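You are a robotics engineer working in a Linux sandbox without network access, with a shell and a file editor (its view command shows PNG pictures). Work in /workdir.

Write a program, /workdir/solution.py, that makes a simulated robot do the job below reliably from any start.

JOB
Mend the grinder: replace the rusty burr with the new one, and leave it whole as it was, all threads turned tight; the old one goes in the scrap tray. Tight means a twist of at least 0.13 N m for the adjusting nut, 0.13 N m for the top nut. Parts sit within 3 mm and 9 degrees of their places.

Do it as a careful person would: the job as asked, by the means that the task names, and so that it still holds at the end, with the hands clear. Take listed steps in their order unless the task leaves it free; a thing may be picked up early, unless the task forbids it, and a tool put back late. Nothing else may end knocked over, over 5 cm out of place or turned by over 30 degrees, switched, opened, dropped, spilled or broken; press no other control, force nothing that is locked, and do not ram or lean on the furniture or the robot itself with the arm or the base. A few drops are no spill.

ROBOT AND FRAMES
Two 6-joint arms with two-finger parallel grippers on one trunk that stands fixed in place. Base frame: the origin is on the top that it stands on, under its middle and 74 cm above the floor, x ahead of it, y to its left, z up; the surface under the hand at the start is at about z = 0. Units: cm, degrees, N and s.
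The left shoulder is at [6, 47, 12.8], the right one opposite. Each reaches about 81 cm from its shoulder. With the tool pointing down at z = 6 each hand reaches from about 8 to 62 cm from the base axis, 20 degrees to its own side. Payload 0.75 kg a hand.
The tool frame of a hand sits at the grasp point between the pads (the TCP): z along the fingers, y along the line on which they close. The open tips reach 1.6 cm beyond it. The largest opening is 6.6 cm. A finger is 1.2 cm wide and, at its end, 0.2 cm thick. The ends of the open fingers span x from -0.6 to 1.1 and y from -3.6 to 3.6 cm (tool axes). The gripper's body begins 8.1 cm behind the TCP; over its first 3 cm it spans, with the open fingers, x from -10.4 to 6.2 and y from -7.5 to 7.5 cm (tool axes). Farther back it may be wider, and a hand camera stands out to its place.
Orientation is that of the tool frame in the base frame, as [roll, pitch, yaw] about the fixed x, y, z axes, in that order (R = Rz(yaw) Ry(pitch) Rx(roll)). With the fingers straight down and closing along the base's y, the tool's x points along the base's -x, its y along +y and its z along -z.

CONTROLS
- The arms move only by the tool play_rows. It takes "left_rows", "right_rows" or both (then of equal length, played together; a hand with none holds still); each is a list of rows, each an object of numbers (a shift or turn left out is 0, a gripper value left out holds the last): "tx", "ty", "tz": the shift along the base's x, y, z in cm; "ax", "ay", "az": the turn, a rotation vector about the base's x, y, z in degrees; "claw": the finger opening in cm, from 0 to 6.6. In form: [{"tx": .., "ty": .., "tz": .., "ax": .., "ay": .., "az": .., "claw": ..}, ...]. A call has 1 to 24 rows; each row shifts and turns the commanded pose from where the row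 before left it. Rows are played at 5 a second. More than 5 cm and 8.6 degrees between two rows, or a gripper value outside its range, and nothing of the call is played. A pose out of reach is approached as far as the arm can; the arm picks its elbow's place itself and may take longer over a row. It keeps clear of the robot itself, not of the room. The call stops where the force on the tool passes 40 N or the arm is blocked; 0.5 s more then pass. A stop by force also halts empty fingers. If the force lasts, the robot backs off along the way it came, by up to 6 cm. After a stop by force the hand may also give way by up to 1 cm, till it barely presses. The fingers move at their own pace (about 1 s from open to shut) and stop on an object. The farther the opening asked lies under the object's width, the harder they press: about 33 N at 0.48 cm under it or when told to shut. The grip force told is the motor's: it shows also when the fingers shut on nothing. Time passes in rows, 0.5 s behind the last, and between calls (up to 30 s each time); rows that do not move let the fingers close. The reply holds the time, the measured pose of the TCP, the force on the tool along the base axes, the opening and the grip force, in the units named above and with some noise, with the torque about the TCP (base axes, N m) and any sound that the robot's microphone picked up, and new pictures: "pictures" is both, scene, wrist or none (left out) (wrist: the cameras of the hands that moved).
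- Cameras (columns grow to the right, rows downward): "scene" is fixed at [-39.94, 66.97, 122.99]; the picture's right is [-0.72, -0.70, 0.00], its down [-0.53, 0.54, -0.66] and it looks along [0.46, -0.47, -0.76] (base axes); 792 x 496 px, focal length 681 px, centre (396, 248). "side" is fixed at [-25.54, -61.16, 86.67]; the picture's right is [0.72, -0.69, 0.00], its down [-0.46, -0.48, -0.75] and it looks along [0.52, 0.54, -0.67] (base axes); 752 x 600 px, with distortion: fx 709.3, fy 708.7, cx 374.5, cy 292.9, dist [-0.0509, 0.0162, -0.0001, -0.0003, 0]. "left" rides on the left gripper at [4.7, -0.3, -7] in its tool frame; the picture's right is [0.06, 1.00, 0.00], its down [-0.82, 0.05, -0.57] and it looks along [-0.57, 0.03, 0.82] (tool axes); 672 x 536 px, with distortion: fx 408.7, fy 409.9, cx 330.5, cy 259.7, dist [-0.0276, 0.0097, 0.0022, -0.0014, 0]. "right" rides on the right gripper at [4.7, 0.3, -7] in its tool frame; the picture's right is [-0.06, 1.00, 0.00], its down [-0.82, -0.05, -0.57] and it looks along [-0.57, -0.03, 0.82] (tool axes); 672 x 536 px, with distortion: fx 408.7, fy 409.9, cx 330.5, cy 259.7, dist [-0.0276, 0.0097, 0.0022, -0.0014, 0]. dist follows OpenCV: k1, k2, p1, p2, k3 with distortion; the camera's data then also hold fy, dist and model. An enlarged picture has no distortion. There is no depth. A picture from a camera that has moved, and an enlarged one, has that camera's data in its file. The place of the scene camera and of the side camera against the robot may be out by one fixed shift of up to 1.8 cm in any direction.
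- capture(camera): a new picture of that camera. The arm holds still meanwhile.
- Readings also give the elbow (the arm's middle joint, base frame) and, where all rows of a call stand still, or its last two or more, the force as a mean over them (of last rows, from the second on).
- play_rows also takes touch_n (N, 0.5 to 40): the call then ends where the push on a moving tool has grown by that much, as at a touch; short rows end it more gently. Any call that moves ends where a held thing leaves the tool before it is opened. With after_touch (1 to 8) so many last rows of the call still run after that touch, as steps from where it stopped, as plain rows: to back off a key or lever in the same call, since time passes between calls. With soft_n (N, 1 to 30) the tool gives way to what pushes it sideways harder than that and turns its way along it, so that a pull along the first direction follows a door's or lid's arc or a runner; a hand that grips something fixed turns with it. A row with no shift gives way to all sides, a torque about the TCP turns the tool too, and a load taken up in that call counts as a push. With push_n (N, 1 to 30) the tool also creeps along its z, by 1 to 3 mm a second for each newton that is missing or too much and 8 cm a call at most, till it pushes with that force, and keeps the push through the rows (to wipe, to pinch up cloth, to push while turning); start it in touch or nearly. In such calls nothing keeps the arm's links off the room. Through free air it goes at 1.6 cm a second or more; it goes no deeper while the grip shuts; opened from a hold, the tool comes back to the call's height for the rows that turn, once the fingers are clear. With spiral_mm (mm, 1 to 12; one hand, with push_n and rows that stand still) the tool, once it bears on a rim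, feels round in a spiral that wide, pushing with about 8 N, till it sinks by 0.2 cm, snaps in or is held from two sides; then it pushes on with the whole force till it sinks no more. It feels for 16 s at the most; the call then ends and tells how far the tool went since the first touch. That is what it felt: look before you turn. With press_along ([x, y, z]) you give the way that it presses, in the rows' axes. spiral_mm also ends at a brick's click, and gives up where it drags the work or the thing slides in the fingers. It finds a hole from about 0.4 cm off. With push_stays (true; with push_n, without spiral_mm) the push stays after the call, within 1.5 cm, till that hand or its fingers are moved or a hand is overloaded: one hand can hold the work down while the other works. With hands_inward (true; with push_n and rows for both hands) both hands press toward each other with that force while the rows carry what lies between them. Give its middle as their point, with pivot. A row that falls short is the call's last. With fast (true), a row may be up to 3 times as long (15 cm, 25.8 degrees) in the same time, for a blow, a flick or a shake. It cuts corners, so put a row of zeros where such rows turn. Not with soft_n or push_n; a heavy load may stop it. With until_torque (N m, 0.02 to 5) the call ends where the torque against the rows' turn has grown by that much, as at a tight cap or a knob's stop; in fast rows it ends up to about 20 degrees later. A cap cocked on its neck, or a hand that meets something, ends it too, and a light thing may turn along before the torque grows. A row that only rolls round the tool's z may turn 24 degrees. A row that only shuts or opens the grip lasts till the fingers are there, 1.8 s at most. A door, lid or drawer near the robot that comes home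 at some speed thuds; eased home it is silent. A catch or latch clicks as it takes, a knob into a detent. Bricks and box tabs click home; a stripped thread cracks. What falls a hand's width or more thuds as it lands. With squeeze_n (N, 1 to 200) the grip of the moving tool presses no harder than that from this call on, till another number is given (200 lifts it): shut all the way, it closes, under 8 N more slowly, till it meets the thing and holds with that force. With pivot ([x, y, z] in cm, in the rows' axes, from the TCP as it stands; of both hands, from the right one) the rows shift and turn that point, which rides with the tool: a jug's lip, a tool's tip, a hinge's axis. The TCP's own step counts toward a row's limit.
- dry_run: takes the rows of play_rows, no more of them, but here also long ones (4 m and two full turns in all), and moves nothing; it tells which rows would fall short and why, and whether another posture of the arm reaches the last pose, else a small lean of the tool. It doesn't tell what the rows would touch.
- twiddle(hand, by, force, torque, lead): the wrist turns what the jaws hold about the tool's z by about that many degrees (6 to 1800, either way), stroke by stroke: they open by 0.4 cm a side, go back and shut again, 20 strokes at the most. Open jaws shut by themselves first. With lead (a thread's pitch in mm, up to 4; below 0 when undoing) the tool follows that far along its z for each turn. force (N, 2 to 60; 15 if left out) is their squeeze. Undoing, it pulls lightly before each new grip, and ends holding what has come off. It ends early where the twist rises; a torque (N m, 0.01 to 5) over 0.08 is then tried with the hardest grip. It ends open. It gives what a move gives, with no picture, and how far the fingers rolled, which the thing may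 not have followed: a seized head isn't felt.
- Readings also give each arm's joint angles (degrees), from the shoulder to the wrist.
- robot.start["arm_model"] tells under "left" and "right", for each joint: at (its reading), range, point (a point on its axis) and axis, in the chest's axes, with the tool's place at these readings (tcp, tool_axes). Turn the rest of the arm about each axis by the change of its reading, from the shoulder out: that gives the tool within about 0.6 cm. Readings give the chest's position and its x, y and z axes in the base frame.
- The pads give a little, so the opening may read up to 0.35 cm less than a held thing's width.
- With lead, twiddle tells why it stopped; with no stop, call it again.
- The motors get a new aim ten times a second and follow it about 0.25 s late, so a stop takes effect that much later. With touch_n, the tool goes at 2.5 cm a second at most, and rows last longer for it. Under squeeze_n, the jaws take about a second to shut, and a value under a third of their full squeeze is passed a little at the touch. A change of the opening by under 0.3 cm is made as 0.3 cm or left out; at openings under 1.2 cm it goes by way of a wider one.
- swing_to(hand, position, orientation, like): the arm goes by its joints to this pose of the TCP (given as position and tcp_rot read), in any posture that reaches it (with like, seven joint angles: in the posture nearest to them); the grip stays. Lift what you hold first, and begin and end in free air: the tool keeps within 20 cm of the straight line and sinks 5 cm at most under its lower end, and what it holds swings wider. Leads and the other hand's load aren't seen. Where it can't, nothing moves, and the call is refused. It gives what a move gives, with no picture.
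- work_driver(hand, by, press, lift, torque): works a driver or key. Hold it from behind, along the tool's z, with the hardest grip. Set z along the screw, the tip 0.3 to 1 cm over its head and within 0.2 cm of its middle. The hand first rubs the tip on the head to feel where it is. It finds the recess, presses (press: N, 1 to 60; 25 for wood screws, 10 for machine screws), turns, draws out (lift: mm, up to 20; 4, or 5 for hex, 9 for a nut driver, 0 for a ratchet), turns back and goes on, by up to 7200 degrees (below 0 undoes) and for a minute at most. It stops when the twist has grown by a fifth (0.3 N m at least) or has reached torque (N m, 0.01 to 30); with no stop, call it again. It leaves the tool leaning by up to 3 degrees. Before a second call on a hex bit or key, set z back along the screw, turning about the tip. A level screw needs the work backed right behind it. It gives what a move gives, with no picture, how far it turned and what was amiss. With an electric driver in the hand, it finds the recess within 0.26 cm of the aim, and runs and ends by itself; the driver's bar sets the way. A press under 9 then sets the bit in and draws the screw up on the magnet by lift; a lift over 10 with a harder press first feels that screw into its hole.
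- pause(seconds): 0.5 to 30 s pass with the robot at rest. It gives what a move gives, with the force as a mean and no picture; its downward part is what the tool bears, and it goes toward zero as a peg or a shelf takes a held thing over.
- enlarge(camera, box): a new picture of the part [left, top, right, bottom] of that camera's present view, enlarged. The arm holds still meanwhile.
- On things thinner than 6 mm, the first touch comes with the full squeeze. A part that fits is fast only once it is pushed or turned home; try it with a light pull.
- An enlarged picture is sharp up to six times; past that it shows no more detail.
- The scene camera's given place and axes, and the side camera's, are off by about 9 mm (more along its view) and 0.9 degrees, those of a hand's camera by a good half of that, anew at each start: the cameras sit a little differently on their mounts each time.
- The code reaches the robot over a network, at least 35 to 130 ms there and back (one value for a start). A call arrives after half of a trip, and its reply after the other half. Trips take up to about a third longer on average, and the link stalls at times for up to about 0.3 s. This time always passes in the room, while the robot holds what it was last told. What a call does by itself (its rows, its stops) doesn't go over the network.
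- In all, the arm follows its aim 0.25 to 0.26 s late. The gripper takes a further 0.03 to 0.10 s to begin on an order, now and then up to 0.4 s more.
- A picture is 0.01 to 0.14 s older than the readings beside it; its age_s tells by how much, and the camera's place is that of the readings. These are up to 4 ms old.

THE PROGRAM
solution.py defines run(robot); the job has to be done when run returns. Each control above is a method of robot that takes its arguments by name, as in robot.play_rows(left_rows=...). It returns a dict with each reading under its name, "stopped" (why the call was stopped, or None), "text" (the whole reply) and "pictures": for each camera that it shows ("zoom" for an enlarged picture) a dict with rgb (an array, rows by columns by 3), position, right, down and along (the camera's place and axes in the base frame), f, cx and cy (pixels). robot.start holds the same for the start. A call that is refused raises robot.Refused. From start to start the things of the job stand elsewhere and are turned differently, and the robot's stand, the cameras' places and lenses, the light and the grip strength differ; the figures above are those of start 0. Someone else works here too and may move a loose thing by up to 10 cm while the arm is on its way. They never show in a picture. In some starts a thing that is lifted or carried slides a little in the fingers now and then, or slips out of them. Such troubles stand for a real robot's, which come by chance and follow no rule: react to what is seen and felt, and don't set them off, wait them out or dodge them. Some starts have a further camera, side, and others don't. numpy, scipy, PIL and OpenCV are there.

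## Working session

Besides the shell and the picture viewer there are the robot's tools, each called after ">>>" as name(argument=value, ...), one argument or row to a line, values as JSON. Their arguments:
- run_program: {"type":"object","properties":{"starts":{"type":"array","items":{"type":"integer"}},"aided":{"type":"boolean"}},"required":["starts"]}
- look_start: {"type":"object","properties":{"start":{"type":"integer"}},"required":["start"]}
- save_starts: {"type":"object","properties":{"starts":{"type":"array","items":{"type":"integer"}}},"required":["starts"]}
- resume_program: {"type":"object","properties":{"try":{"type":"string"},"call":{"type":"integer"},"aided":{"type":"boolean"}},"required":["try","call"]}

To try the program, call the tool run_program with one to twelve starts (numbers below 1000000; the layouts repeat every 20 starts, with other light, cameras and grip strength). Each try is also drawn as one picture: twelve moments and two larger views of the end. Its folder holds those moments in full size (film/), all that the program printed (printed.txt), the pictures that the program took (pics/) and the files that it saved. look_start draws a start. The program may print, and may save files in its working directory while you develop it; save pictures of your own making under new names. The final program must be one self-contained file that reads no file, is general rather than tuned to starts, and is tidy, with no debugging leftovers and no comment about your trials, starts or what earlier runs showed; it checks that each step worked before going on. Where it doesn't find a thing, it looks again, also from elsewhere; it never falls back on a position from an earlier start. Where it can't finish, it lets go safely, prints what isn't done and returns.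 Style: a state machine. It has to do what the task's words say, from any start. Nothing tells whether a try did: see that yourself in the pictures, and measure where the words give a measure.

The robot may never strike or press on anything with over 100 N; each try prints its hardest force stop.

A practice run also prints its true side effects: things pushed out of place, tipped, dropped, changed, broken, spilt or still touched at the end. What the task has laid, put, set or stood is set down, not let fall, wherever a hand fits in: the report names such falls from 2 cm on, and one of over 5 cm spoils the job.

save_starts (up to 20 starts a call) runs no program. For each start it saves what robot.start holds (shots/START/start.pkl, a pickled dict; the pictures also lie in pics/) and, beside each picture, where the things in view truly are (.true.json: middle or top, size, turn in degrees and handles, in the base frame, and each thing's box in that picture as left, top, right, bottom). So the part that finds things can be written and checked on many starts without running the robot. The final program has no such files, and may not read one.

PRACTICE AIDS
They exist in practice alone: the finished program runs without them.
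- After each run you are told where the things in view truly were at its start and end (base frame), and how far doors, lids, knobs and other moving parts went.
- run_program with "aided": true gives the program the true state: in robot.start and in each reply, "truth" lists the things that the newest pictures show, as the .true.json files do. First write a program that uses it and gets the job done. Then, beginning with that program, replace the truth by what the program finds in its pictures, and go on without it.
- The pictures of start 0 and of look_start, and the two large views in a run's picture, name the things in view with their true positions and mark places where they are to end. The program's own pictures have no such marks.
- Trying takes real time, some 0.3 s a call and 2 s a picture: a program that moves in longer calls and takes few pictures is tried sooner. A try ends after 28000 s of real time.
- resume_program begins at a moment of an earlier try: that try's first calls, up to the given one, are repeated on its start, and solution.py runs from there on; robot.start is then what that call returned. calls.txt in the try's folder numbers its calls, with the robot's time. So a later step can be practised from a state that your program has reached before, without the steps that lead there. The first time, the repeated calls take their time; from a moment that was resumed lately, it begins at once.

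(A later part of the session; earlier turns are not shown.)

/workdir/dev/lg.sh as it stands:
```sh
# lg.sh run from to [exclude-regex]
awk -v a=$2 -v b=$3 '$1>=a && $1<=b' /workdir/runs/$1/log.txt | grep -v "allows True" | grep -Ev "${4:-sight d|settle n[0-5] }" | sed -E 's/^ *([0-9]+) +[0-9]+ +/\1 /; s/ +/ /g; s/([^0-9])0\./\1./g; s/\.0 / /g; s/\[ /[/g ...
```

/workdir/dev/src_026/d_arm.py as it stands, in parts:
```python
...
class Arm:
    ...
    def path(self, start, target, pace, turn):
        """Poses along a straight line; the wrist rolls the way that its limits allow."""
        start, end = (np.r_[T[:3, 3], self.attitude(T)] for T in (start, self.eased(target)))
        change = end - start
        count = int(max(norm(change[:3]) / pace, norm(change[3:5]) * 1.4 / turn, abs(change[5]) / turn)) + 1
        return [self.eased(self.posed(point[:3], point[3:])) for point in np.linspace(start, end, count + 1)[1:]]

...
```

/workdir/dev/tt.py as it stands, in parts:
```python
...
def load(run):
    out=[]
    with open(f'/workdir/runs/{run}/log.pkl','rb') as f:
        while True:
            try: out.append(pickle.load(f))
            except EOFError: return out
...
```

```bash
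cd /workdir && W=200 bash dev/lg.sh 026_start210 1240 1800 | head -150
```

```text
1240 creep to 18.24 [.09 .03 .53] Fz -2 -2 Fxy [-2.9 4.6] 
1243 hold! d[-. -. . -.25 .25 .6] on [.15 -.01 18.25] y0 t.5 T[[30.1, 5.1] z18.2 y-108 t0] .95/107 .98/275
1257 settle n14 [.22 .2 .61] 
1262 creep False to 17.35 [.24 2.85 .85] Fz 2 3 4 7 8 Fxy [.2 -.6] 
1264 creep to 18.09 [.23 .05 .65] Fz -3 -2 Fxy [-3.2 4.7] 
1267 hold! d[-.01 -.01 . -.88 .95 -.42] on [.1 .12 18.1] y-1 t1.3 T[[30.3, 5.1] z18 y-109 t1] .98/107 .96/274
1281 settle n14 [.18 .28 .46] 
1286 creep False to 17.37 [.2 2.87 1.2] Fz 3 4 6 8 14 Fxy [-1. 1.1] 
1288 creep to 18.31 [.13 .14 .22] Fz -2 -3 Fxy [-1.1 2.] 
1291 hold! d[-.03 -.03 .02 -2.12 2.19 -.21] on [.09 .14 18.35] y-0 t3 T[[30.3, 5.1] z18.2 y-108 t3] 1.00/108 1.00/272
1305 settle n14 [.28 .2 .43] 
1310 creep False to 17.42 [.31 2.92 1.09] Fz 2 2 4 6 9 Fxy [1.6 -3.] 
1312 creep to 18.47 [.27 .25 .42] Fz -2 -2 Fxy [-.3 2.3] 
1315 hold! d[-. -. -. -.08 .06 -.34] on [.13 .16 18.48] y-1 t.2 T[[30.3, 5.1] z18.5 y-108 t0] .99/108 .96/271
1329 settle n14 [.22 .09 .35] 
1334 creep False to 17.43 [.25 2.93 .65] Fz 1 1 2 5 7 Fxy [.5 -2.3] 
1336 creep to 18.24 [.08 . .38] Fz -3 -2 Fxy [-.4 2.1] 
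1339 hold! d[-. -. -. -.23 .21 .56] on [.06 .03 18.22] y0 t.3 T[[30.2, 5.2] z18.2 y-108 t0] 1.00/108 1.00/272
1353 settle n14 [.13 .17 .33] 
1359 creep False to 17.40 [.28 2.9 .54] Fz -1 2 1 1 6 7 Fxy [.4 -2.7] 
1361 creep to 18.52 [.05 .32 .59] Fz -3 -3 Fxy [-2.2 2.9] 
1364 hold! d[-. -. -. -.06 .07 .03] on [.03 -.01 18.53] y-1 t.2 T[[30.2, 5.2] z18.5 y-108 t0] .97/108 .97/272
1378 settle n14 [.12 .34 .48] 
1385 creep False to 17.46 [.29 2.96 1.02] Fz -1 3 1 1 4 5 8 Fxy [2. -.7] 
1387 creep to 18.34 [.16 .08 .5] Fz -1 -3 Fxy [-1. .5] 
1390 hold! d[-. -. . -.2 .14 -.07] on [.14 -.05 18.33] y4 t.5 T[[30.1, 5.1] z18.3 y-104 t0] 1.00/106 .98/271
1404 settle n14 [.14 .08 .28] 
1410 creep False to 17.43 [.26 2.93 .66] Fz 1 2 1 1 6 8 Fxy [-.8 -1.4] 
1412 creep to 18.23 [.04 . .34] Fz -3 -2 Fxy [-2.8 5.3] 
1415 hold! d[-. -. . -.36 .4 -.22] on [.06 .05 18.23] y-4 t.7 T[[30.3, 5.2] z18.1 y-112 t0] 1.00/106 .98/269
1429 settle n14 [.15 . .63] 
1436 creep False to 17.39 [.18 2.89 .93] Fz 4 6 4 4 5 7 14 Fxy [-1.7 4.8] 
1438 creep to 17.78 [.13 .41 .7] Fz -3 -2 Fxy [.9 -1.1] 
1441 hold! d[-.02 -.02 .02 -1.36 .95 .34] on [.17 .12 17.8] y0 t2 T[[30.3, 5.0] z17.7 y-108 t2] .99/106 1.00/268
1455 settle n14 [.32 .19 .47] 
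1460 creep False to 17.41 [.37 2.91 .85] Fz 1 1 4 5 7 Fxy [1.4 -3.1] 
1462 creep to 18.29 [.09 .08 .16] Fz -2 -2 Fxy [-.1 1.3] 
1465 hold! d[-. -. . -.01 .05 -.01] on [-.07 -.01 18.29] y-0 t.1 T[[30.2, 5.3] z18.2 y-108 t0] .99/106 1.00/268
1479 settle n14 [.16 .14 .29] 
1485 creep False to 17.42 [.21 2.92 1.04] Fz 3 4 4 4 7 9 Fxy [.6 -1.7] 
1487 creep to 18.27 [.14 .05 .55] Fz -2 -3 Fxy [-1.5 1.8] 
1490 hold! d[-.01 -.01 -. -.51 .56 -.02] on [.15 .18 18.27] y-0 t1 T[[30.3, 5.1] z18.2 y-108 t1] 1.00/106 .98/269
1496 settle n6 [.03 .1 .59] 
1502 creep False to 17.35 [.33 2.85 1.05] Fz 1 2 2 5 6 9 Fxy [.5 -1.1] 
1504 creep to 18.01 [.25 .15 .31] Fz -1 -1 Fxy [1.4 -2.3] 
1507 hold! d[-.01 -.01 .01 -.89 .88 -.03] on [-.1 .07 18.01] y-0 t1.4 T[[30.3, 5.3] z17.9 y-108 t1] 1.00/106 1.00/268
1521 settle n14 [.19 .08 .63] 
1526 creep False to 17.42 [.3 2.92 1.19] Fz 2 1 4 6 9 Fxy [-.6 -1.2] 
1528 creep to 17.88 [.08 .34 .54] Fz -2 -2 Fxy [.2 -.7] 
1531 hold! d[-.01 -.01 . -.39 .4 .07] on [-.1 .14 17.88] y-0 t1.1 T[[30.4, 5.3] z17.8 y-108 t1] .97/107 .98/267
1545 settle n14 [.2 .21 .75] 
1551 creep False to 17.41 [.28 2.91 1.05] Fz 1 4 4 5 5 12 Fxy [-4.3 8.] 
1553 creep to 17.86 [.12 .35 .76] Fz -2 -2 Fxy [.8 -.3] 
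1553 -- fit_on left Trouble('the collar does not go down the shaft') grinder [29.94 5.36 252.18] T[[29.9, 5.3] z y-108 t0] 
1553 == recover collar
1559 creep to 21.24 [.23 .99 1.4] Fz -2 -2 -2 -3 -2 Fxy [-.4 -.2] 
1559 -- recover left grinder [29.94 5.36 252.18] T[[29.9, 5.3] z y-108 t0] 
1559 == take_stock collar
1566 gauge adj 14.10 T[[30.2, 5.2] z14 y-172 t0] .96/70 .96/70
1566 -- take_stock right grinder [30.11 5.49 252.29] T[[29.9, 5.3] z y-108 t0] 
1568 == fit_on collar
1572 hold d[-. . -.03 -1.22 1.13 -.31] on [-.21 -.05 20.52] y-1 t1.9 T[[30.2, 5.5] z20.4 y-108 t2] .80/105
1577 hold! d[-.01 -.01 .02 -.01 -.02 .46] on [-.01 -.07 19.08] y1 t.2 T[[30.1, 5.3] z19 y-107 t0] .86/105 .84/265
1594 creep False to 15.17 [.12 .67 .61] Fz 1 2 2 1 0 2 0 1 2 0 1 1 2 1 10 Fxy [-.4 -.2] 
1597 gauge collar 15.17 T[[30.2, 5.2] z15.1 y-108 t0] .97/91 .97/91
1597 -- fit_on left grinder [30.02 5.39 252.37] T[[29.9, 5.3] z y-108 t0] 
1597 == pick_up crank
1603 spot crank r2 .8765432098765432 roll None [32.42 25.83 .] y-45 t d[-.11 .05 . .09] T[[35.7, 22.7] z y-45 t0] .88/162
1609 creep to 1.32 [.09 .12 .44] Fz 2 1 3 2 Fxy [-.8 1.6] 
1610 spot crank r2 .8761904761904762 roll None [32.42 25.82 .03] y-45 t d[.01 -.01 .03 .05] T[[35.7, 22.7] z y-45 t0] .88/210
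1616 close w2.48 g33 F[-1.6 1.7 -.1] roll -4 
1618 hold d[.02 .03 -.03 .19 -.37 -.21] on [-20.2 -3.83 2.81] y63 t.2 T[[35.7, 22.7] z2.8 y-45 t0] .94/195
1618 -- pick_up left grinder [30.02 5.39 252.37] T[[29.9, 5.3] z y-108 t0] 
1618 == fit_on crank
1623 hold d[-.05 -. -.02 .09 4.43 -.77] on [.08 .32 20.73] y-1 t4.6 T[[29.1, .9] z19.9 y-109 t5] .81/178
1628 hold! d[-.02 -.01 .04 -.15 .17 -.07] on [.04 -.1 19.29] y-0 t.5 T[[28.8, 1.2] z19.2 y-108 t1] .75/178 .75/178 .93/235
1642 creep False to 16.02 [.03 .62 .65] Fz 2 0 1 0 0 1 -0 0 1 1 4 10 Fxy [1.9 -1.9] 
1646 gauge crank 16.14 T[[28.9, 1.1] z15.2 y-108 t5] .87/182 .87/182
1646 -- fit_on left grinder [30.07 5.27 252.51] T[[29.9, 5.3] z y-108 t0] 
1646 == pick_up top nut
1652 spot top nut r2 .8125 roll None [18.03 15.92 -.39] y-135 t d[-. .06 -.15 -.77] T[[18.2, 16.1] z y178 t0] .81/48
1659 creep to .67 [.34 .14 .66] Fz 2 1 2 2 Fxy [.7 -.9] 
1660 spot top nut r2 .8026315789473685 roll None [18.04 16.01 -.16] y-135 t d[-.08 -.05 .23 -.84] T[[18.2, 16.1] z y178 t0] .80/76
1663 close w2.42 g33 F[.2 -1.2 .6] roll -50 
1665 hold d[.02 -.05 -.03 .15 .45 .42] on [-6.52 -14.63 2.7] y-27 t.5 T[[18.3, 15.9] z2.9 y178 t0] .79/48
1665 -- pick_up left grinder [30.07 5.27 252.51] T[[29.9, 5.3] z y-108 t0] 
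1665 == fit_on top nut
1670 hold d[-.01 -.01 .07 .19 -1.12 .04] on [.45 .22 20.78] y30 t1.1 T[[30.2, 4.8] z20.8 y-124 t0] .79/47
1675 hold! d[-.03 -. -.04 -.97 3.54 .18] on [-.06 -.07 19.07] y30 t3.6 T[[30.2, 5.3] z19.2 y-125 t1] .78/49 .72/129
1684 creep to 17.82 [.05 .42 .61] Fz 0 2 1 0 1 3 5 Fxy [3. -5.7] 
1687 gauge top nut 17.88 T[[30.2, 5.2] z18 y-125 t0] .76/74 .76/74
1687 -- fit_on left grinder [30.15 5.24 252.39] T[[29.9, 5.3] z y-108 t0] 
1687 == screw_on top nut
1690 gauge top nut 17.89 T[[30.2, 5.2] z18 y-125 t0] .83/75 .83/75
1699 gauge top nut 17.93 T[[30.2, 5.2] z18 y-125 t0] .81/69 .81/69
1705 settle n6 [.06 .13 .35] 
1706 close w2.36 g34 F[.1 1.1 .5] roll 160 
1711 gauge top nut 17.85 T[[30.2, 5.2] z17.9 y-86 t0] .77/66 .77/66
1714 close w2.39 g33 F[-.9 -.4 1.8] roll 160 
1719 gauge top nut 17.77 T[[30.2, 5.2] z17.8 y-46 t0] .79/72 .79/72
1724 close w2.39 g33 F[. -.8 .7] roll 160 
1729 gauge top nut 17.67 T[[30.2, 5.2] z17.7 y2 t0] .75/67 .75/67
1738 settle n9 [.02 .08 .39] 
1739 close w2.39 g33 F[-1.1 .4 -.4] roll 160 
1740 -- screw_on left Trouble('the left arm did not get through (stopped in row 5 (left hand): the torque grew by the amount asked; the commanded pose is now the measured one)') grinder [30.16 5.2 252
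1740 == recover top nut
1747 creep to 22.20 [.17 .7 1.27] Fz -2 -3 -3 -2 -2 Fxy [-1.5 2.4] 
1747 -- recover left grinder [30.16 5.2 252.5] T[[30.0, 5.3] z y-108 t0] 
1747 == take_stock top nut
1752 gauge top nut 17.62 T[[30.2, 5.2] z17.7 y-55 t0] .74/38 .74/38
1752 -- take_stock left grinder [30.17 5.21 252.42] T[[30.0, 5.3] z y-108 t0] 
1752 == screw_on top nut
1760 creep to 18.78 [.07 .06 .29] Fz 1 2 1 Fxy [3.9 -6.7] 
1761 gauge top nut 17.65 T[[30.2, 5.2] z17.7 y-55 t0] .71/68 .71/68
1770 gauge top nut 17.67 T[[30.2, 5.2] z17.7 y-55 t0] .76/66 .76/66
1773 close w2.39 g32 F[-.2 1.7 .6] roll 160 
1778 gauge top nut 17.57 T[[30.3, 5.3] z17.6 y-14 t0] .72/67 .72/67
1784 settle n6 [.03 .03 .24] 
1785 close w2.36 g33 F[1.3 -4.2 -1.1] roll 159 
```

```bash
cd /workdir && W=200 bash dev/lg.sh 026_start210 1140 1242 "zzzz" | tail -45; cat dev/tt.py | head -40
```

```text
1151 tighten idle .00 Mz -.02 .03 .04 .01 .05 -.03 .07 .02 .02 .02 .04 .03 .04 .00 -.02 .01 .04 .06 .05 -.01 .04 .04 .03 .00 .04 .05 .02 .04 -.01 .05 .02 -.01 .14 .10 .09 .09 .32 .26 .25 .25 
1154 sight d[.03 -.13 .01 -.04 .05 -.88] .90/237 .90/237
1154 gauge adj 14.08 T[[30.2, 5.2] z14 y-172 t0] .78/157 .78/157
1154 -- screw_on left grinder [29.99 5.32 252.37] T[[29.9, 5.3] z y-108 t0] 
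1154 == pick_up collar
1160 spot collar r2 .9612903225806452 roll None [8.38 13.91 .09] y-133 t d[-.04 -. .04 1.73] T[[8.6, 13.9] z y-136 t0] .96/84
1164 settle n4 [.06 .05 .13] 
1168 creep to 1.15 [.12 .06 .54] Fz 1 2 3 2 Fxy [-.4 -.3] 
1169 spot collar r2 .9780701754385965 roll None [8.37 13.9 .03] y-136 t d[.01 -. -.06 -3.32] T[[8.6, 13.9] z y-136 t0] .98/127
1171 settle n2 [.02 .02 .55] 
1172 close w2.67 g34 F[.4 -3.3 .5] roll -4 
1174 hold d[-. .01 -.02 -.15 -.2 -.61] on [-1.82 -23.16 2.87] y-29 t.5 T[[8.7, 14.0] z2.9 y-136 t0] .88/106
1174 -- pick_up left grinder [29.99 5.32 252.37] T[[29.9, 5.3] z y-108 t0] 
1174 == fit_on collar
1178 sight d[.01 . .02 .05 -.06 -.23] .90/219 .90/219
1179 hold d[-. -. -. -.1 .42 .38] on [.08 .05 20.41] y0 t1.1 T[[30.2, 5.2] z20.3 y-107 t1] .99/106
1186 settle n6 [.05 .11 .51] 
1187 sight d[. .02 -. .03 -.03 -.04] .90/228 .90/228
1189 hold! d[-. -.01 .02 .15 -.06 .23] on [.05 -.02 19.24] y1 t.5 T[[30.2, 5.2] z19.2 y-107 t1] .96/107 .89/274
1190 settle n1 [.04 .09 .49] 
1198 creep False to 17.38 [.18 2.88 .94] Fz 2 2 1 3 2 1 6 8 Fxy [2.3 -4.1] 
1200 creep to 18.13 [.03 .05 .65] Fz -2 -3 Fxy [-3.3 5.8] 
1201 sight d[-. -.04 -.01 . -.01 -.01] .91/225 .91/225
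1203 hold! d[-. -. . -.04 .12 .12] on [-.01 .07 18.14] y-0 t.5 T[[30.3, 5.3] z18.1 y-108 t0] .97/106 .94/274
1208 settle n5 [.03 .07 .21] 
1213 creep False to 17.35 [.19 2.85 .65] Fz -0 2 1 5 7 Fxy [1.8 -3.9] 
1215 creep to 18.48 [.13 .32 .54] Fz -4 -2 Fxy [-1. 2.1] 
1216 sight d[-. .01 -.01 .01 -. -.01] .91/227 .91/227
1218 hold! d[-. -. . -.2 .11 -.14] on [.13 -.02 18.48] y-1 t.4 T[[30.2, 5.1] z18.4 y-108 t0] .95/108 .92/273
1232 settle n14 [.21 .24 .52] 
1238 creep False to 17.41 [.24 2.91 1.01] Fz -1 2 2 5 6 8 Fxy [.9 -2.9] 
1240 creep to 18.24 [.09 .03 .53] Fz -2 -2 Fxy [-2.9 4.6] 
1241 sight d[.01 .01 -. .02 -.02 .] .90/227 .90/227
# truth timeline: python dev/tt.py RUN name [from to]
import pickle,sys,numpy as np
def load(run):
    out=[]
    with open(f'/workdir/runs/{run}/log.pkl','rb') as f:
        while True:
            try: out.append(pickle.load(f))
            except EOFError: return out
if __name__=='__main__':
    L=load(sys.argv[1]); name=sys.argv[2]; a,b=(int(sys.argv[3]),int(sys.argv[4])) if len(sys.argv)>3 else (0,1e9)
    last=None
    for n,c,kw,r in L:
        if a<=n<=b and r.get('truth') and c in('capture','enlarge','start'):
            T={t['name']:t for t in r['truth']}
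            if name in T:
                t=T[name]; g=T.get('grinder')
                s=(t.get('centre'),t.get('foot_top_z'),t['yaw'],t.get('tilt'),g and g['yaw'])
                if s!=last: print(n,*s)
                last=s
```

```bash
cd /workdir && cat > dev/t31.py <<'E'
import sys,numpy as np
sys.path.insert(0,'dev')
from tt import load
np.set_printoptions(precision=2,suppress=True,linewidth=250)
L=load(sys.argv[1]); a,b=int(sys.argv[2]),int(sys.argv[3]); side=sys.argv[4] if len(sys.argv)>4 else 'left'
for n,c,kw,r in L:
    if a<=n<=b:
        rows=kw.get(side+'_rows') if kw else None
        s=np.sum([[x.get(k,0) for k in 'tx ty tz ax ay az'.split()] for x in rows],0) if rows else ''
        print(n,c[:4],s,r.get(side+'_position'),r.get(side+'_joint angles'),r.get(side+'_wrist_force'))
E
python dev/t31.py 026_start210 1186 1262
```

```text
1186 play [ 0.34  0.12 -0.11  0.15  0.01 -0.04] [30.2, 4.73, 21.05] [60.4, 25.6, 0.0, 57.3, -0.5, 95.4, -0.8] [-1.5, 1.3, 0.2]
1187 capt  None None None
1188 capt  None None None
1189 enla  None None None
1190 play [ 0.05  0.03 -0.14  0.47  0.21 -0.64] [30.2, 4.74, 20.82] [60.4, 26.0, 0.0, 57.1, -0.5, 95.8, -1.7] [-2.7, 4.9, -2.9]
1191 play [-0.04  0.15  0.39 -1.01 -0.57  0.07] [30.35, 4.61, 20.76] [60.4, 26.0, 0.0, 57.2, -0.6, 95.2, -1.8] [2.1, -4.4, 1.7]
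1192 play [-0.32 -0.19 -0.28  0.05 -0.08 -0.47] [30.32, 4.6, 20.49] [60.4, 26.0, 0.0, 57.7, -0.6, 94.8, -1.8] [2.8, -5.2, 1.9]
1193 play [ 0.09  0.04 -0.28  0.02 -0.04  0.12] [30.3, 4.61, 20.14] [60.4, 26.0, 0.0, 58.3, -0.6, 94.2, -1.8] [1.5, -3.8, 0.7]
1194 play [ 0.04  0.01 -0.28  0.01 -0.02  0.05] [30.31, 4.53, 20.09] [60.5, 26.0, 0.0, 58.4, -0.7, 94.0, -1.8] [3.0, -5.1, 2.9]
1195 play [ 0.2   0.1  -0.28  0.01 -0.01  0.27] [30.3, 4.56, 19.57] [60.5, 26.0, 0.0, 59.4, -0.7, 93.2, -1.8] [2.8, -5.3, 2.0]
1196 play [ 0.01 -0.01 -0.28  0.01 -0.01 -0.05] [30.32, 4.52, 19.26] [60.5, 26.0, 0.0, 60.0, -0.7, 92.6, -1.8] [2.0, -5.5, 1.3]
1197 play [ 0.01 -0.01 -0.28  0.   -0.   -0.03] [30.31, 4.54, 19.21] [60.5, 25.8, 0.0, 60.5, -0.7, 92.1, -1.8] [2.0, -5.5, 5.7]
1198 play [ 0.01 -0.01 -0.28 -0.    0.   -0.02] [30.29, 4.6, 19.2] [60.5, 25.4, 0.0, 61.2, -0.7, 91.4, -1.8] [2.3, -4.1, 8.0]
1199 play [ 0.07 -0.12  0.32  0.95  0.55  0.07] [30.26, 4.74, 19.53] [60.4, 25.6, 0.0, 60.2, -0.7, 92.8, -1.9] [-3.2, 4.8, -1.6]
1200 play [-0.07 -0.03  0.4   0.   -0.   -0.1 ] [30.26, 4.75, 19.94] [60.4, 25.7, 0.0, 59.3, -0.7, 93.7, -1.9] [-3.3, 5.8, -2.9]
1201 capt  None None None
1202 capt  None None None
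1203 enla  None None None
1204 play [-0.42  0.14  0.69 -0.73 -0.41 -0.38] [30.11, 4.79, 20.08] [60.6, 25.7, 0.0, 59.0, -0.7, 94.2, -1.8] [-1.5, 0.7, -3.0]
1205 play [ 0.36  0.05  0.01 -0.33 -0.19  0.39] [30.23, 4.73, 20.2] [60.4, 25.7, 0.0, 58.8, -0.6, 94.2, -1.9] [-0.1, 0.1, -0.4]
1206 play [-0.07 -0.04 -0.    0.    0.   -0.13] [30.34, 4.64, 20.19] [60.4, 25.7, 0.0, 58.8, -0.7, 93.7, -1.9] [1.8, -3.5, 1.1]
1207 play [-0.25 -0.09 -0.    0.17  0.1  -0.3 ] [30.19, 4.55, 20.06] [60.6, 25.7, 0.0, 59.0, -0.8, 93.6, -1.8] [2.3, -4.4, 1.0]
1208 play [ 0.2   0.16 -0.01 -0.33  0.7   0.59] [30.23, 4.76, 20.05] [60.3, 25.7, 0.0, 59.0, -0.3, 94.0, -1.8] [-1.2, 2.1, -2.4]
1209 play [ 0.03 -0.09 -0.22 -0.1  -0.32 -0.09] [30.32, 4.67, 20.05] [60.2, 25.7, 0.0, 59.0, -0.2, 93.6, -1.8] [0.8, -1.0, -0.5]
1210 play [-0.21 -0.13 -0.29  0.03 -0.06 -0.33] [30.27, 4.56, 19.71] [60.4, 25.7, 0.0, 59.7, -0.3, 92.9, -1.8] [3.1, -3.1, 1.8]
1211 play [ 0.31  0.17 -0.29  0.02 -0.03  0.39] [30.24, 4.61, 19.34] [60.4, 25.7, 0.0, 60.4, -0.3, 92.3, -1.8] [3.0, -3.9, 1.1]
1212 play [-0.01 -0.02 -0.29  0.03 -0.06 -0.03] [30.29, 4.61, 19.16] [60.3, 25.6, 0.0, 61.0, -0.3, 91.8, -1.8] [2.0, -4.8, 4.9]
1213 play [-0.06 -0.04 -0.29  0.02 -0.03 -0.13] [30.28, 4.62, 19.16] [60.3, 25.3, 0.0, 61.4, -0.3, 91.4, -1.8] [1.8, -3.9, 6.6]
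1214 play [ 0.03 -0.14  0.24  0.96  0.53  0.  ] [30.28, 4.68, 19.48] [60.3, 25.7, 0.0, 60.1, -0.4, 92.9, -1.8] [-3.5, 5.3, -3.7]
1215 play [-0.29  0.04  1.42 -1.02 -0.64 -0.27] [30.15, 4.64, 20.28] [60.5, 25.8, 0.0, 58.5, -0.6, 94.3, -1.7] [-1.0, 2.1, -1.5]
1216 capt  None None None
1217 capt  None None None
1218 enla  None None None
1219 play [ 0.28  0.1  -0.32 -0.08 -0.14  0.33] [30.31, 4.54, 20.23] [60.4, 25.8, 0.0, 58.6, -0.5, 93.7, -1.8] [1.6, -2.8, 1.2]
1220 play [-0.28 -0.12 -0.01  0.3   0.19 -0.34] [30.31, 4.54, 20.19] [60.4, 25.8, 0.0, 58.7, -0.5, 93.6, -1.8] [1.5, -0.4, -0.5]
1221 play [ 0.02 -0.03  0.01 -0.31 -0.16 -0.01] [30.31, 4.54, 20.19] [60.4, 25.8, 0.0, 58.7, -0.5, 93.6, -1.8] [0.7, -0.1, -1.1]
1222 play [-0. -0. -0. -0.  0. -0.] [30.31, 4.54, 20.19] [60.4, 25.8, 0.0, 58.7, -0.5, 93.6, -1.8] [0.2, -0.1, 0.2]
1223 play [-0. -0. -0. -0.  0. -0.] [30.31, 4.54, 20.19] [60.4, 25.8, 0.0, 58.7, -0.5, 93.6, -1.8] [0.5, -0.3, -1.3]
1224 play [-0. -0. -0. -0.  0. -0.] [30.31, 4.54, 20.19] [60.4, 25.8, 0.0, 58.7, -0.5, 93.6, -1.8] [0.8, -1.4, -1.3]
1225 play [-0. -0. -0. -0.  0. -0.] [30.31, 4.54, 20.19] [60.4, 25.8, 0.0, 58.7, -0.5, 93.6, -1.8] [0.8, -1.1, -1.4]
1226 play [-0. -0. -0. -0.  0. -0.] [30.31, 4.54, 20.19] [60.4, 25.8, 0.0, 58.7, -0.5, 93.6, -1.8] [0.7, -0.8, -1.1]
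1227 play [-0. -0. -0. -0.  0. -0.] [30.31, 4.54, 20.19] [60.4, 25.8, 0.0, 58.7, -0.5, 93.6, -1.8] [1.4, 0.7, -0.9]
1228 play [-0. -0. -0. -0.  0. -0.] [30.31, 4.54, 20.19] [60.4, 25.8, 0.0, 58.7, -0.5, 93.6, -1.8] [1.6, 0.2, -1.1]
1229 play [-0. -0. -0. -0.  0. -0.] [30.31, 4.54, 20.19] [60.4, 25.8, 0.0, 58.7, -0.5, 93.6, -1.8] [0.4, -0.4, -0.2]
1230 play [-0. -0. -0. -0.  0. -0.] [30.31, 4.54, 20.19] [60.4, 25.8, 0.0, 58.7, -0.5, 93.6, -1.8] [0.6, -0.5, -1.1]
1231 play [-0. -0. -0. -0.  0. -0.] [30.31, 4.54, 20.19] [60.4, 25.8, 0.0, 58.7, -0.5, 93.6, -1.8] [-0.1, 0.1, -1.1]
1232 play [-0. -0. -0. -0.  0. -0.] [30.31, 4.54, 20.19] [60.4, 25.8, 0.0, 58.7, -0.5, 93.6, -1.8] [0.2, -0.5, -1.4]
1233 play [ 0.   -0.   -0.06  0.   -0.   -0.  ] [30.31, 4.54, 20.19] [60.4, 25.8, 0.0, 58.7, -0.5, 93.6, -1.8] [0.0, 1.3, -1.2]
1234 play [ 0.   -0.01 -0.3   0.   -0.   -0.02] [30.3, 4.52, 19.91] [60.4, 25.8, 0.0, 59.2, -0.6, 93.2, -1.8] [3.3, -3.9, 2.2]
1235 play [ 0.08  0.04 -0.3   0.02 -0.04  0.1 ] [30.33, 4.52, 19.68] [60.4, 25.8, 0.0, 59.7, -0.6, 92.8, -1.8] [1.7, -4.4, 2.3]
1236 play [-0.08 -0.06 -0.3   0.01 -0.02 -0.14] [30.33, 4.51, 19.21] [60.4, 25.7, 0.0, 60.7, -0.6, 91.8, -1.8] [2.6, -5.3, 4.9]
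1237 play [ 0.01 -0.01 -0.3   0.01 -0.01 -0.01] [30.32, 4.52, 19.21] [60.4, 25.6, 0.0, 60.9, -0.6, 91.7, -1.8] [1.2, -3.1, 6.3]
1238 play [ 0.01 -0.01 -0.3   0.   -0.01 -0.01] [30.31, 4.53, 19.22] [60.4, 25.1, 0.0, 61.7, -0.6, 90.8, -1.8] [0.9, -2.9, 8.5]
1239 play [ 0.05 -0.12  0.51  0.98  0.5   0.08] [30.09, 4.69, 19.63] [60.6, 25.5, 0.0, 60.1, -0.6, 93.0, -1.7] [-2.8, 4.9, -2.5]
1240 play [ 0.29  0.22  0.67 -0.28 -0.14  0.46] [30.16, 4.61, 20.04] [60.6, 25.7, 0.0, 59.0, -0.6, 93.8, -1.6] [-2.9, 4.6, -2.4]
1241 capt  None None None
1242 capt  None None None
1243 enla  None None None
1244 play [-0.02  0.24  0.44 -0.97 -0.58 -0.61] [30.34, 4.65, 19.85] [60.3, 25.7, 0.0, 59.4, -0.5, 93.3, -2.4] [4.0, -6.4, 1.2]
1245 play [-0.07 -0.04 -0.   -0.03  0.06 -0.07] [30.35, 4.68, 19.81] [60.3, 25.7, 0.0, 59.5, -0.6, 93.3, -2.4] [1.6, -4.3, -0.7]
1246 play [-0.23 -0.13  0.    0.01 -0.02 -0.31] [30.32, 4.62, 19.8] [60.4, 25.7, 0.0, 59.5, -0.6, 93.2, -2.4] [3.5, -5.3, 1.9]
1247 play [ 0.07  0.04  0.    0.   -0.01  0.08] [30.32, 4.62, 19.8] [60.4, 25.7, 0.0, 59.5, -0.6, 93.2, -2.4] [3.9, -5.8, 1.0]
1248 play [ 0.03  0.02  0.    0.   -0.    0.04] [30.32, 4.62, 19.8] [60.4, 25.7, 0.0, 59.5, -0.6, 93.2, -2.4] [2.8, -4.4, 0.1]
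1249 play [ 0.02  0.01  0.    0.   -0.    0.02] [30.32, 4.62, 19.8] [60.4, 25.7, 0.0, 59.5, -0.6, 93.2, -2.4] [2.2, -4.1, 0.0]
1250 play [ 0.01  0.    0.    0.   -0.    0.01] [30.32, 4.62, 19.8] [60.4, 25.7, 0.0, 59.5, -0.6, 93.2, -2.4] [1.5, -1.4, -1.9]
1251 play [ 0.  0.  0.  0. -0.  0.] [30.32, 4.62, 19.8] [60.4, 25.7, 0.0, 59.5, -0.6, 93.2, -2.4] [1.0, 0.0, -1.8]
1252 play [ 0.  0.  0.  0. -0.  0.] [30.32, 4.62, 19.8] [60.4, 25.7, 0.0, 59.5, -0.6, 93.2, -2.4] [0.6, -0.7, -0.9]
1253 play [ 0.  0.  0.  0. -0.  0.] [30.32, 4.62, 19.8] [60.4, 25.7, 0.0, 59.5, -0.6, 93.2, -2.4] [0.9, 0.1, -1.6]
1254 play [ 0.  0.  0.  0. -0.  0.] [30.32, 4.62, 19.8] [60.4, 25.7, 0.0, 59.5, -0.6, 93.2, -2.4] [0.5, -0.6, -1.7]
1255 play [ 0.  0.  0.  0. -0.  0.] [30.32, 4.62, 19.8] [60.4, 25.7, 0.0, 59.5, -0.6, 93.2, -2.4] [0.0, -0.9, -1.9]
1256 play [ 0.  0.  0.  0. -0.  0.] [30.32, 4.62, 19.8] [60.4, 25.7, 0.0, 59.5, -0.6, 93.2, -2.4] [0.2, -0.6, -1.4]
1257 play [ 0.  0.  0.  0. -0.  0.] [30.32, 4.62, 19.8] [60.4, 25.7, 0.0, 59.5, -0.6, 93.2, -2.4] [0.8, -0.6, -1.2]
1258 play [ 0.01 -0.01 -0.5   0.   -0.   -0.03] [30.33, 4.57, 19.38] [60.4, 25.7, 0.0, 60.3, -0.6, 92.3, -2.4] [2.7, -5.8, 1.7]
1259 play [ 0.17  0.09 -0.29  0.    0.    0.18] [30.32, 4.56, 19.2] [60.4, 25.6, 0.0, 60.8, -0.6, 91.8, -2.4] [2.5, -7.5, 3.3]
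1260 play [ 0.   -0.01 -0.29 -0.    0.   -0.02] [30.29, 4.61, 19.15] [60.4, 25.2, 0.0, 61.5, -0.6, 91.2, -2.4] [1.4, -5.8, 4.5]
1261 play [ 0.01 -0.01 -0.29 -0.    0.   -0.02] [30.28, 4.61, 19.15] [60.4, 25.1, 0.0, 61.6, -0.6, 91.1, -2.4] [0.1, -1.3, 6.8]
1262 play [-0.01 -0.02 -0.29  0.02 -0.04 -0.03] [30.28, 4.61, 19.15] [60.4, 24.8, 0.0, 62.2, -0.6, 90.5, -2.4] [0.2, -0.6, 8.4]
```

```bash
cd /workdir && W=170 bash dev/lg.sh 026_start205 605 1030 "sight d|creep to" | head -90
```

```text
606 settle n6 [.02 .04 .19] 
607 close w2.40 g30 F[.1 .3 -.1] roll -2 
609 hold d[-.06 .04 .01 .17 -. .26] on [24.18 .84 2.21] y143 t.6 T[[17.2, -12.2] z2.3 y40 t0] .95/141
609 -- pick_up left grinder [21.95 11.52 256.68] T[[21.7, 11.6] z y-103 t0] 
609 == fit_on burr
613 hold d[-.01 -.01 -. -.08 .05 -.] on [-.41 -.06 20.41] y-180 t.6 T[[22.0, 12.1] z20.3 y77 t0] .95/141
617 settle n3 [.03 .11 .17] 
620 hold! d[.02 .03 .03 .13 -.12 .08] on [-.02 -.03 19.03] y-180 t.3 T[[22.0, 11.6] z19 y77 t0] .96/141 .94/318
620 settle n0 [.03 .07 .28] 
635 creep False to 15.09 [.37 7.49 .77] Fz 0 1 1 1 1 0 0 -0 1 1 1 1 1 2 7 Fxy [-.8 3.2] 
637 creep to 15.93 [.18 .05 .42] Fz -2 -2 Fxy [1. -2.] 
640 hold! d[.01 .01 .01 .31 -.2 .07] on [.14 .05 15.93] y-180 t T[[22.0, 11.4] z15.9 y77 t0] .96/142 .94/315
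649 settle n9 [.08 .02 .18] 
654 creep False to 15.06 [.38 7.46 .85] Fz -0 1 -0 1 9 Fxy [-.4 1.1] 
656 creep to 15.82 [.21 .04 .35] Fz -3 -2 Fxy [1.7 -3.6] 
659 hold! d[.03 .03 .01 .59 -.59 .16] on [.16 .08 15.84] y180 t.8 T[[22.1, 11.4] z15.8 y76 t1] .95/140 .94/318
669 settle n10 [.09 .1 .2] 
675 creep False to 15.08 [.52 7.48 1.11] Fz -1 0 1 0 1 15 Fxy [-1.5 3.5] 
677 creep to 16.17 [.25 .29 .32] Fz -3 -3 Fxy [. .9] 
680 hold! d[.06 .04 .02 .67 -1.14 .23] on [.07 .07 16.17] y-180 t1.2 T[[22.1, 11.4] z16.1 y77 t1] .94/140 .94/310
694 settle n14 [.24 .08 .25] 
700 creep False to 15.07 [.41 7.47 1.08] Fz 2 0 0 -1 3 9 Fxy [-.1 .3] 
702 creep to 15.86 [.02 . .3] Fz -2 -3 Fxy [-.3 .7] 
705 hold! d[.05 .1 .01 1.9 -.9 -.02] on [.02 -.09 15.87] y180 t2.1 T[[22.0, 11.5] z15.7 y76 t2] .95/141 .94/309
719 settle n14 [.31 .22 .47] 
725 creep False to 15.07 [.46 7.47 .81] Fz 1 0 0 0 1 8 Fxy [-.1 -1.] 
727 creep to 15.83 [.2 .03 .34] Fz -3 -4 Fxy [. -.3] 
730 hold! d[.03 .06 .01 1.28 -.6 .] on [.04 .03 15.86] y180 t1.5 T[[22.1, 11.5] z15.8 y76 t1] .95/140 .94/307
744 settle n14 [.24 .18 .26] 
750 creep False to 15.05 [.39 7.45 .79] Fz -0 1 0 1 3 12 Fxy [-2.6 1.9] 
752 creep to 15.87 [.17 .02 .25] Fz -3 -2 Fxy [.3 -3.1] 
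755 hold! d[.05 .1 .01 1.87 -.92 .15] on [.15 .05 15.87] y180 t2.1 T[[22.1, 11.4] z15.8 y76 t2] .94/143 .94/304
769 settle n14 [.22 .22 .24] 
775 creep False to 15.08 [.42 7.48 .86] Fz 1 0 0 -0 -0 7 Fxy [-1. -.2] 
777 creep to 15.95 [.2 .07 .26] Fz -4 -2 Fxy [-.6 -.8] 
780 hold! d[.01 .03 . .53 -.22 .03] on [.06 .12 15.95] y180 t.8 T[[22.1, 11.5] z15.9 y77 t1] .93/143 .93/303
791 settle n11 [.05 .15 .34] 
796 creep False to 15.09 [.36 7.49 .79] Fz -0 1 -0 1 6 Fxy [-2.1 4.] 
798 creep to 15.90 [.22 .02 .3] Fz -4 -3 Fxy [1.2 -1.4] 
801 hold! d[.01 .01 .01 .13 -.07 .03] on [.11 .19 15.9] y180 t.2 T[[22.2, 11.4] z15.9 y76 t0] .95/143 .94/304
815 settle n14 [.34 .16 .12] 
821 creep False to 15.06 [.41 7.46 .84] Fz 2 0 -1 -0 4 12 Fxy [-.9 2.7] 
823 creep to 15.84 [.07 .01 .27] Fz -3 -2 Fxy [.1 -1.5] 
826 hold! d[.04 .06 .01 1.23 -.87 -.13] on [. -.01 15.87] y-176 t1.6 T[[22.0, 11.5] z15.8 y80 t2] .92/141 .92/303
838 settle n12 [.11 .21 .19] 
845 creep False to 15.09 [.42 7.49 1.08] Fz -0 1 2 0 0 5 13 Fxy [-2.1 3.3] 
847 creep to 15.98 [.12 .08 .22] Fz -4 -5 Fxy [.3 -1.5] 
850 hold! d[.03 .04 . .86 -.53 .09] on [.07 .01 15.97] y176 t1.1 T[[22.0, 11.5] z15.9 y73 t1] .92/141 .93/300
864 settle n14 [.26 .27 .36] 
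883 creep False to 11.40 [.34 3.8 .63] Fz -1 -0 0 2 0 1 2 1 1 1 2 1 1 1 2 1 1 5 13 Fxy [-2.1 5.9] 
885 creep to 12.20 [.26 . .23] Fz -4 -3 Fxy [.1 -1.9] 
888 hold! d[.04 .04 .02 .51 -.72 .33] on [.02 .06 12.23] y-180 t.7 T[[22.1, 11.5] z12.2 y77 t1] .73/143 .74/142 .71/297
889 settle n1 [.02 .08 .6] 
894 creep False to 11.46 [.05 3.86 .24] Fz 2 4 3 5 14 Fxy [-5.5 10.4] 
896 creep to 12.28 [.05 .02 .28] Fz -5 -2 Fxy [.7 -3.3] 
899 hold! d[.02 .02 .01 .24 -.29 .11] on [.09 .07 12.32] y180 t.5 T[[22.1, 11.4] z12.4 y76 t0] .75/143 .75/141 .71/298
913 settle n14 [.22 .24 .11] 
919 creep False to 11.48 [.26 3.88 .33] Fz -1 2 1 2 6 11 Fxy [-4. 7.2] 
921 creep to 12.18 [.1 .1 .3] Fz -3 -3 Fxy [.6 -2.5] 
924 hold! d[.01 .01 . .25 -.15 .01] on [.08 -.07 12.15] y180 t.5 T[[21.9, 11.4] z12.1 y77 t0] .72/143 .73/142 .73/299
936 settle n12 [.09 .07 .56] 
941 creep False to 11.45 [.16 3.85 .22] Fz 4 6 5 9 12 Fxy [-5.9 8.8] 
943 creep to 12.06 [.06 .19 .28] Fz -4 -4 Fxy [-1. -1.6] 
946 hold! d[.02 .04 .01 .47 -.25 .1] on [-.04 .05 12.05] y-180 t.8 T[[22.1, 11.5] z12 y77 t1] .73/141 .73/143 .73/298
960 settle n14 [.15 . .52] 
965 creep False to 11.42 [.16 3.82 .17] Fz -2 4 5 5 14 Fxy [-4.6 11.6] 
967 creep to 12.14 [.07 .07 .17] Fz -4 -3 Fxy [1.2 -1.8] 
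970 hold! d[.02 .03 .01 .36 -.25 .01] on [.09 -.02 12.15] y180 t.4 T[[22.0, 11.4] z12.1 y77 t0] .72/142 .72/143 .71/297
976 settle n6 [.02 .11 .39] 
981 creep False to 11.44 [.23 3.84 .33] Fz 1 2 2 0 12 Fxy [-3.9 5.1] 
983 creep to 12.22 [.14 .02 .21] Fz -4 -4 Fxy [-1.7 -1.1] 
983 -- fit_on left Trouble('the burr does not go down the shaft') grinder [21.93 11.43 257.13] T[[21.7, 11.5] z y-103 t0] 
983 == recover burr
993 creep to 19.15 [.27 .99 1.74] Fz -6 -5 -6 -6 -4 -4 -3 -3 -3 Fxy [.1 -1.] 
993 -- recover left grinder [21.93 11.43 257.13] T[[21.7, 11.5] z y-103 t0] 
993 == take_stock burr
999 -- take_stock right grinder [21.98 11.42 257.15] T[[21.7, 11.5] z y-103 t0] 
1001 == fit_on burr
1005 hold d[-.11 -.1 -.03 -1.4 1.83 .16] on [.28 .29 21.35] y-180 t2.1 T[[22.2, 11.2] z21.2 y77 t2] .90/144
1011 settle n5 [.04 .03 .53] 
1014 hold! d[.02 .03 .03 .02 -.06 -.1] on [.01 -.03 19.15] y-180 t.3 T[[22.0, 11.5] z19.1 y77 t0] .90/144 .91/301
1014 settle n0 [.03 .05 .44] 
```

```bash
cd /workdir && for r in runs/026_start* runs/023_start*; do echo -n "$r: "; awk '/== fit_on/{name=$5$6; n=0; on=1; s=""} on&&/creep False|creep True/{ if($0 ~ /creep False/){n++; s=s" "$6"/"substr($8,2)} } /-- fit_on/{printf "%s[%s] ", name, (n>4? n "x":s); on=0}' $r/log.txt; echo; done
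```

```text
runs/026_start202: burr[ 11.39/0.14 8.25/0.07] cover[] adjustingnut[ 15.08/0.07] collar[ 15.13/0.04] crank[ 16.00/0.01] topnut[] 
runs/026_start203: burr[ 8.20/0.02] cover[ 10.28/0.12] adjustingnut[ 16.08/0.08 15.15/0.09] collar[ 15.11/0.05] crank[12x] topnut[ 17.81/0.01] 
runs/026_start205: burr[16x] burr[ 11.41/0.08 11.39/0.08 8.21/0.15] cover[ 10.37/0.08] adjustingnut[ 15.12/0.13] collar[ 15.15/0.09] crank[ 17.31/0.11 16.01/0.07] topnut[ 17.84/0.08] 
runs/026_start206: burr[ 8.21/0.02] cover[ 10.36/0.02] adjustingnut[ 15.11/0.06] collar[ 17.31/0.08 15.11/0.01] crank[ 16.01/0.01] topnut[ 17.89/0.01] 
runs/026_start210: burr[] cover[ 10.33/0.05] adjustingnut[ 15.09/0.05] collar[16x] collar[ 15.17/0.12] crank[ 16.02/0.03] topnut[] 
runs/026_start211: burr[ 8.20/0.07] cover[] adjustingnut[ 15.02/0.09] collar[ 15.10/0.04] crank[ 15.95/0.08] topnut[ 17.82/0.04] 
runs/026_start212: burr[ 8.23/0.05] cover[ 10.28/0.1] adjustingnut[ 17.05/0.24 17.24/0.21 17.33/0.26 15.09/0.17] collar[15x] crank[] crank[ 15.97/0.03] topnut[ 17.91/0.08] 
runs/026_start215: burr[ 8.18/0.1] cover[ 10.33/0.1] adjustingnut[ 15.04/0.09] collar[ 15.10/0.04] crank[ 16.05/0.03] topnut[ 17.83/0.1] 
runs/026_start216: burr[ 8.21/0.1] cover[ 10.35/0.07] adjustingnut[ 14.96/0.09] collar[ 17.34/0.12 17.30/0.11 17.28/0.11 15.11/0.09] crank[ 16.04/0.06] topnut[ 17.88/0.05] 
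runs/026_start217: burr[ 8.20/0.1] cover[ 10.36/0.05] adjustingnut[7x] collar[ 15.13/0.01] crank[ 17.34/0.17 16.05/0.1] topnut[ 17.89/0.11] 
runs/026_start218: burr[ 8.23/0.07] cover[] adjustingnut[ 15.13/0.09] collar[ 17.29/0.02 17.41/0.12 17.40/0.14 15.18/0.06] crank[ 16.02/0.03] topnut[ 17.80/0.05] 
runs/026_start219: burr[ 8.22/0.1] cover[] adjustingnut[ 15.12/0.07] collar[ 15.13/0.05] crank[ 16.04/0.07] topnut[ 17.95/0.06] 
runs/023_start0: burr[ 8.23/0.13] cover[ 10.32/0.1] adjustingnut[ 15.07/0.11] collar[ 15.10/0.04] crank[ 16.05/0.14] topnut[ 17.74/0.02] 
runs/023_start1: burr[ 8.19/0.05] cover[ 10.32/0.17] adjustingnut[ 15.10/0.13] collar[ 15.21/0.08] crank[ 17.39/0.2 16.05/0.12] topnut[ 17.91/0.02] 
runs/023_start13: burr[ 11.36/0.11 8.26/0.03] cover[ 10.28/0.04] adjustingnut[ 15.06/0.07] collar[ 15.07/0.03] crank[ 16.04/0.06] topnut[ 17.81/0.02] 
runs/023_start14: burr[ 8.24/0.06] cover[ 10.22/0.13] adjustingnut[] adjustingnut[ 17.21/0.41 14.99/0.1] collar[ 17.23/0.04 17.28/0.07 17.39/0.1 15.11/0.14] crank[ 16.23/0.1] crank[ 16.01/0.03] topnut[ 17.81/0.13] 
runs/023_start4: burr[ 8.20/0.1] cover[ 10.25/0.13] adjustingnut[ 15.09/0.09] collar[ 15.10/0.03] crank[ 16.02/0.02] topnut[ 17.93/0.02] 
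runs/023_start7: burr[] cover[ 10.31/0.06] adjustingnut[ 15.06/0.07] collar[ 15.17/0.06] crank[ 16.04/0.07] topnut[ 17.94/0.01] 
runs/023_start8: burr[] cover[] adjustingnut[ 15.10/0.08] collar[ 15.14/0.03] crank[ 15.99/0.02] topnut[] 
runs/023_start9: burr[ 8.21/0.06] cover[ 10.24/0.11] adjustingnut[ 15.11/0.08] collar[5x] crank[ 16.04/0.07] topnut[ 17.84/0.1] 
```

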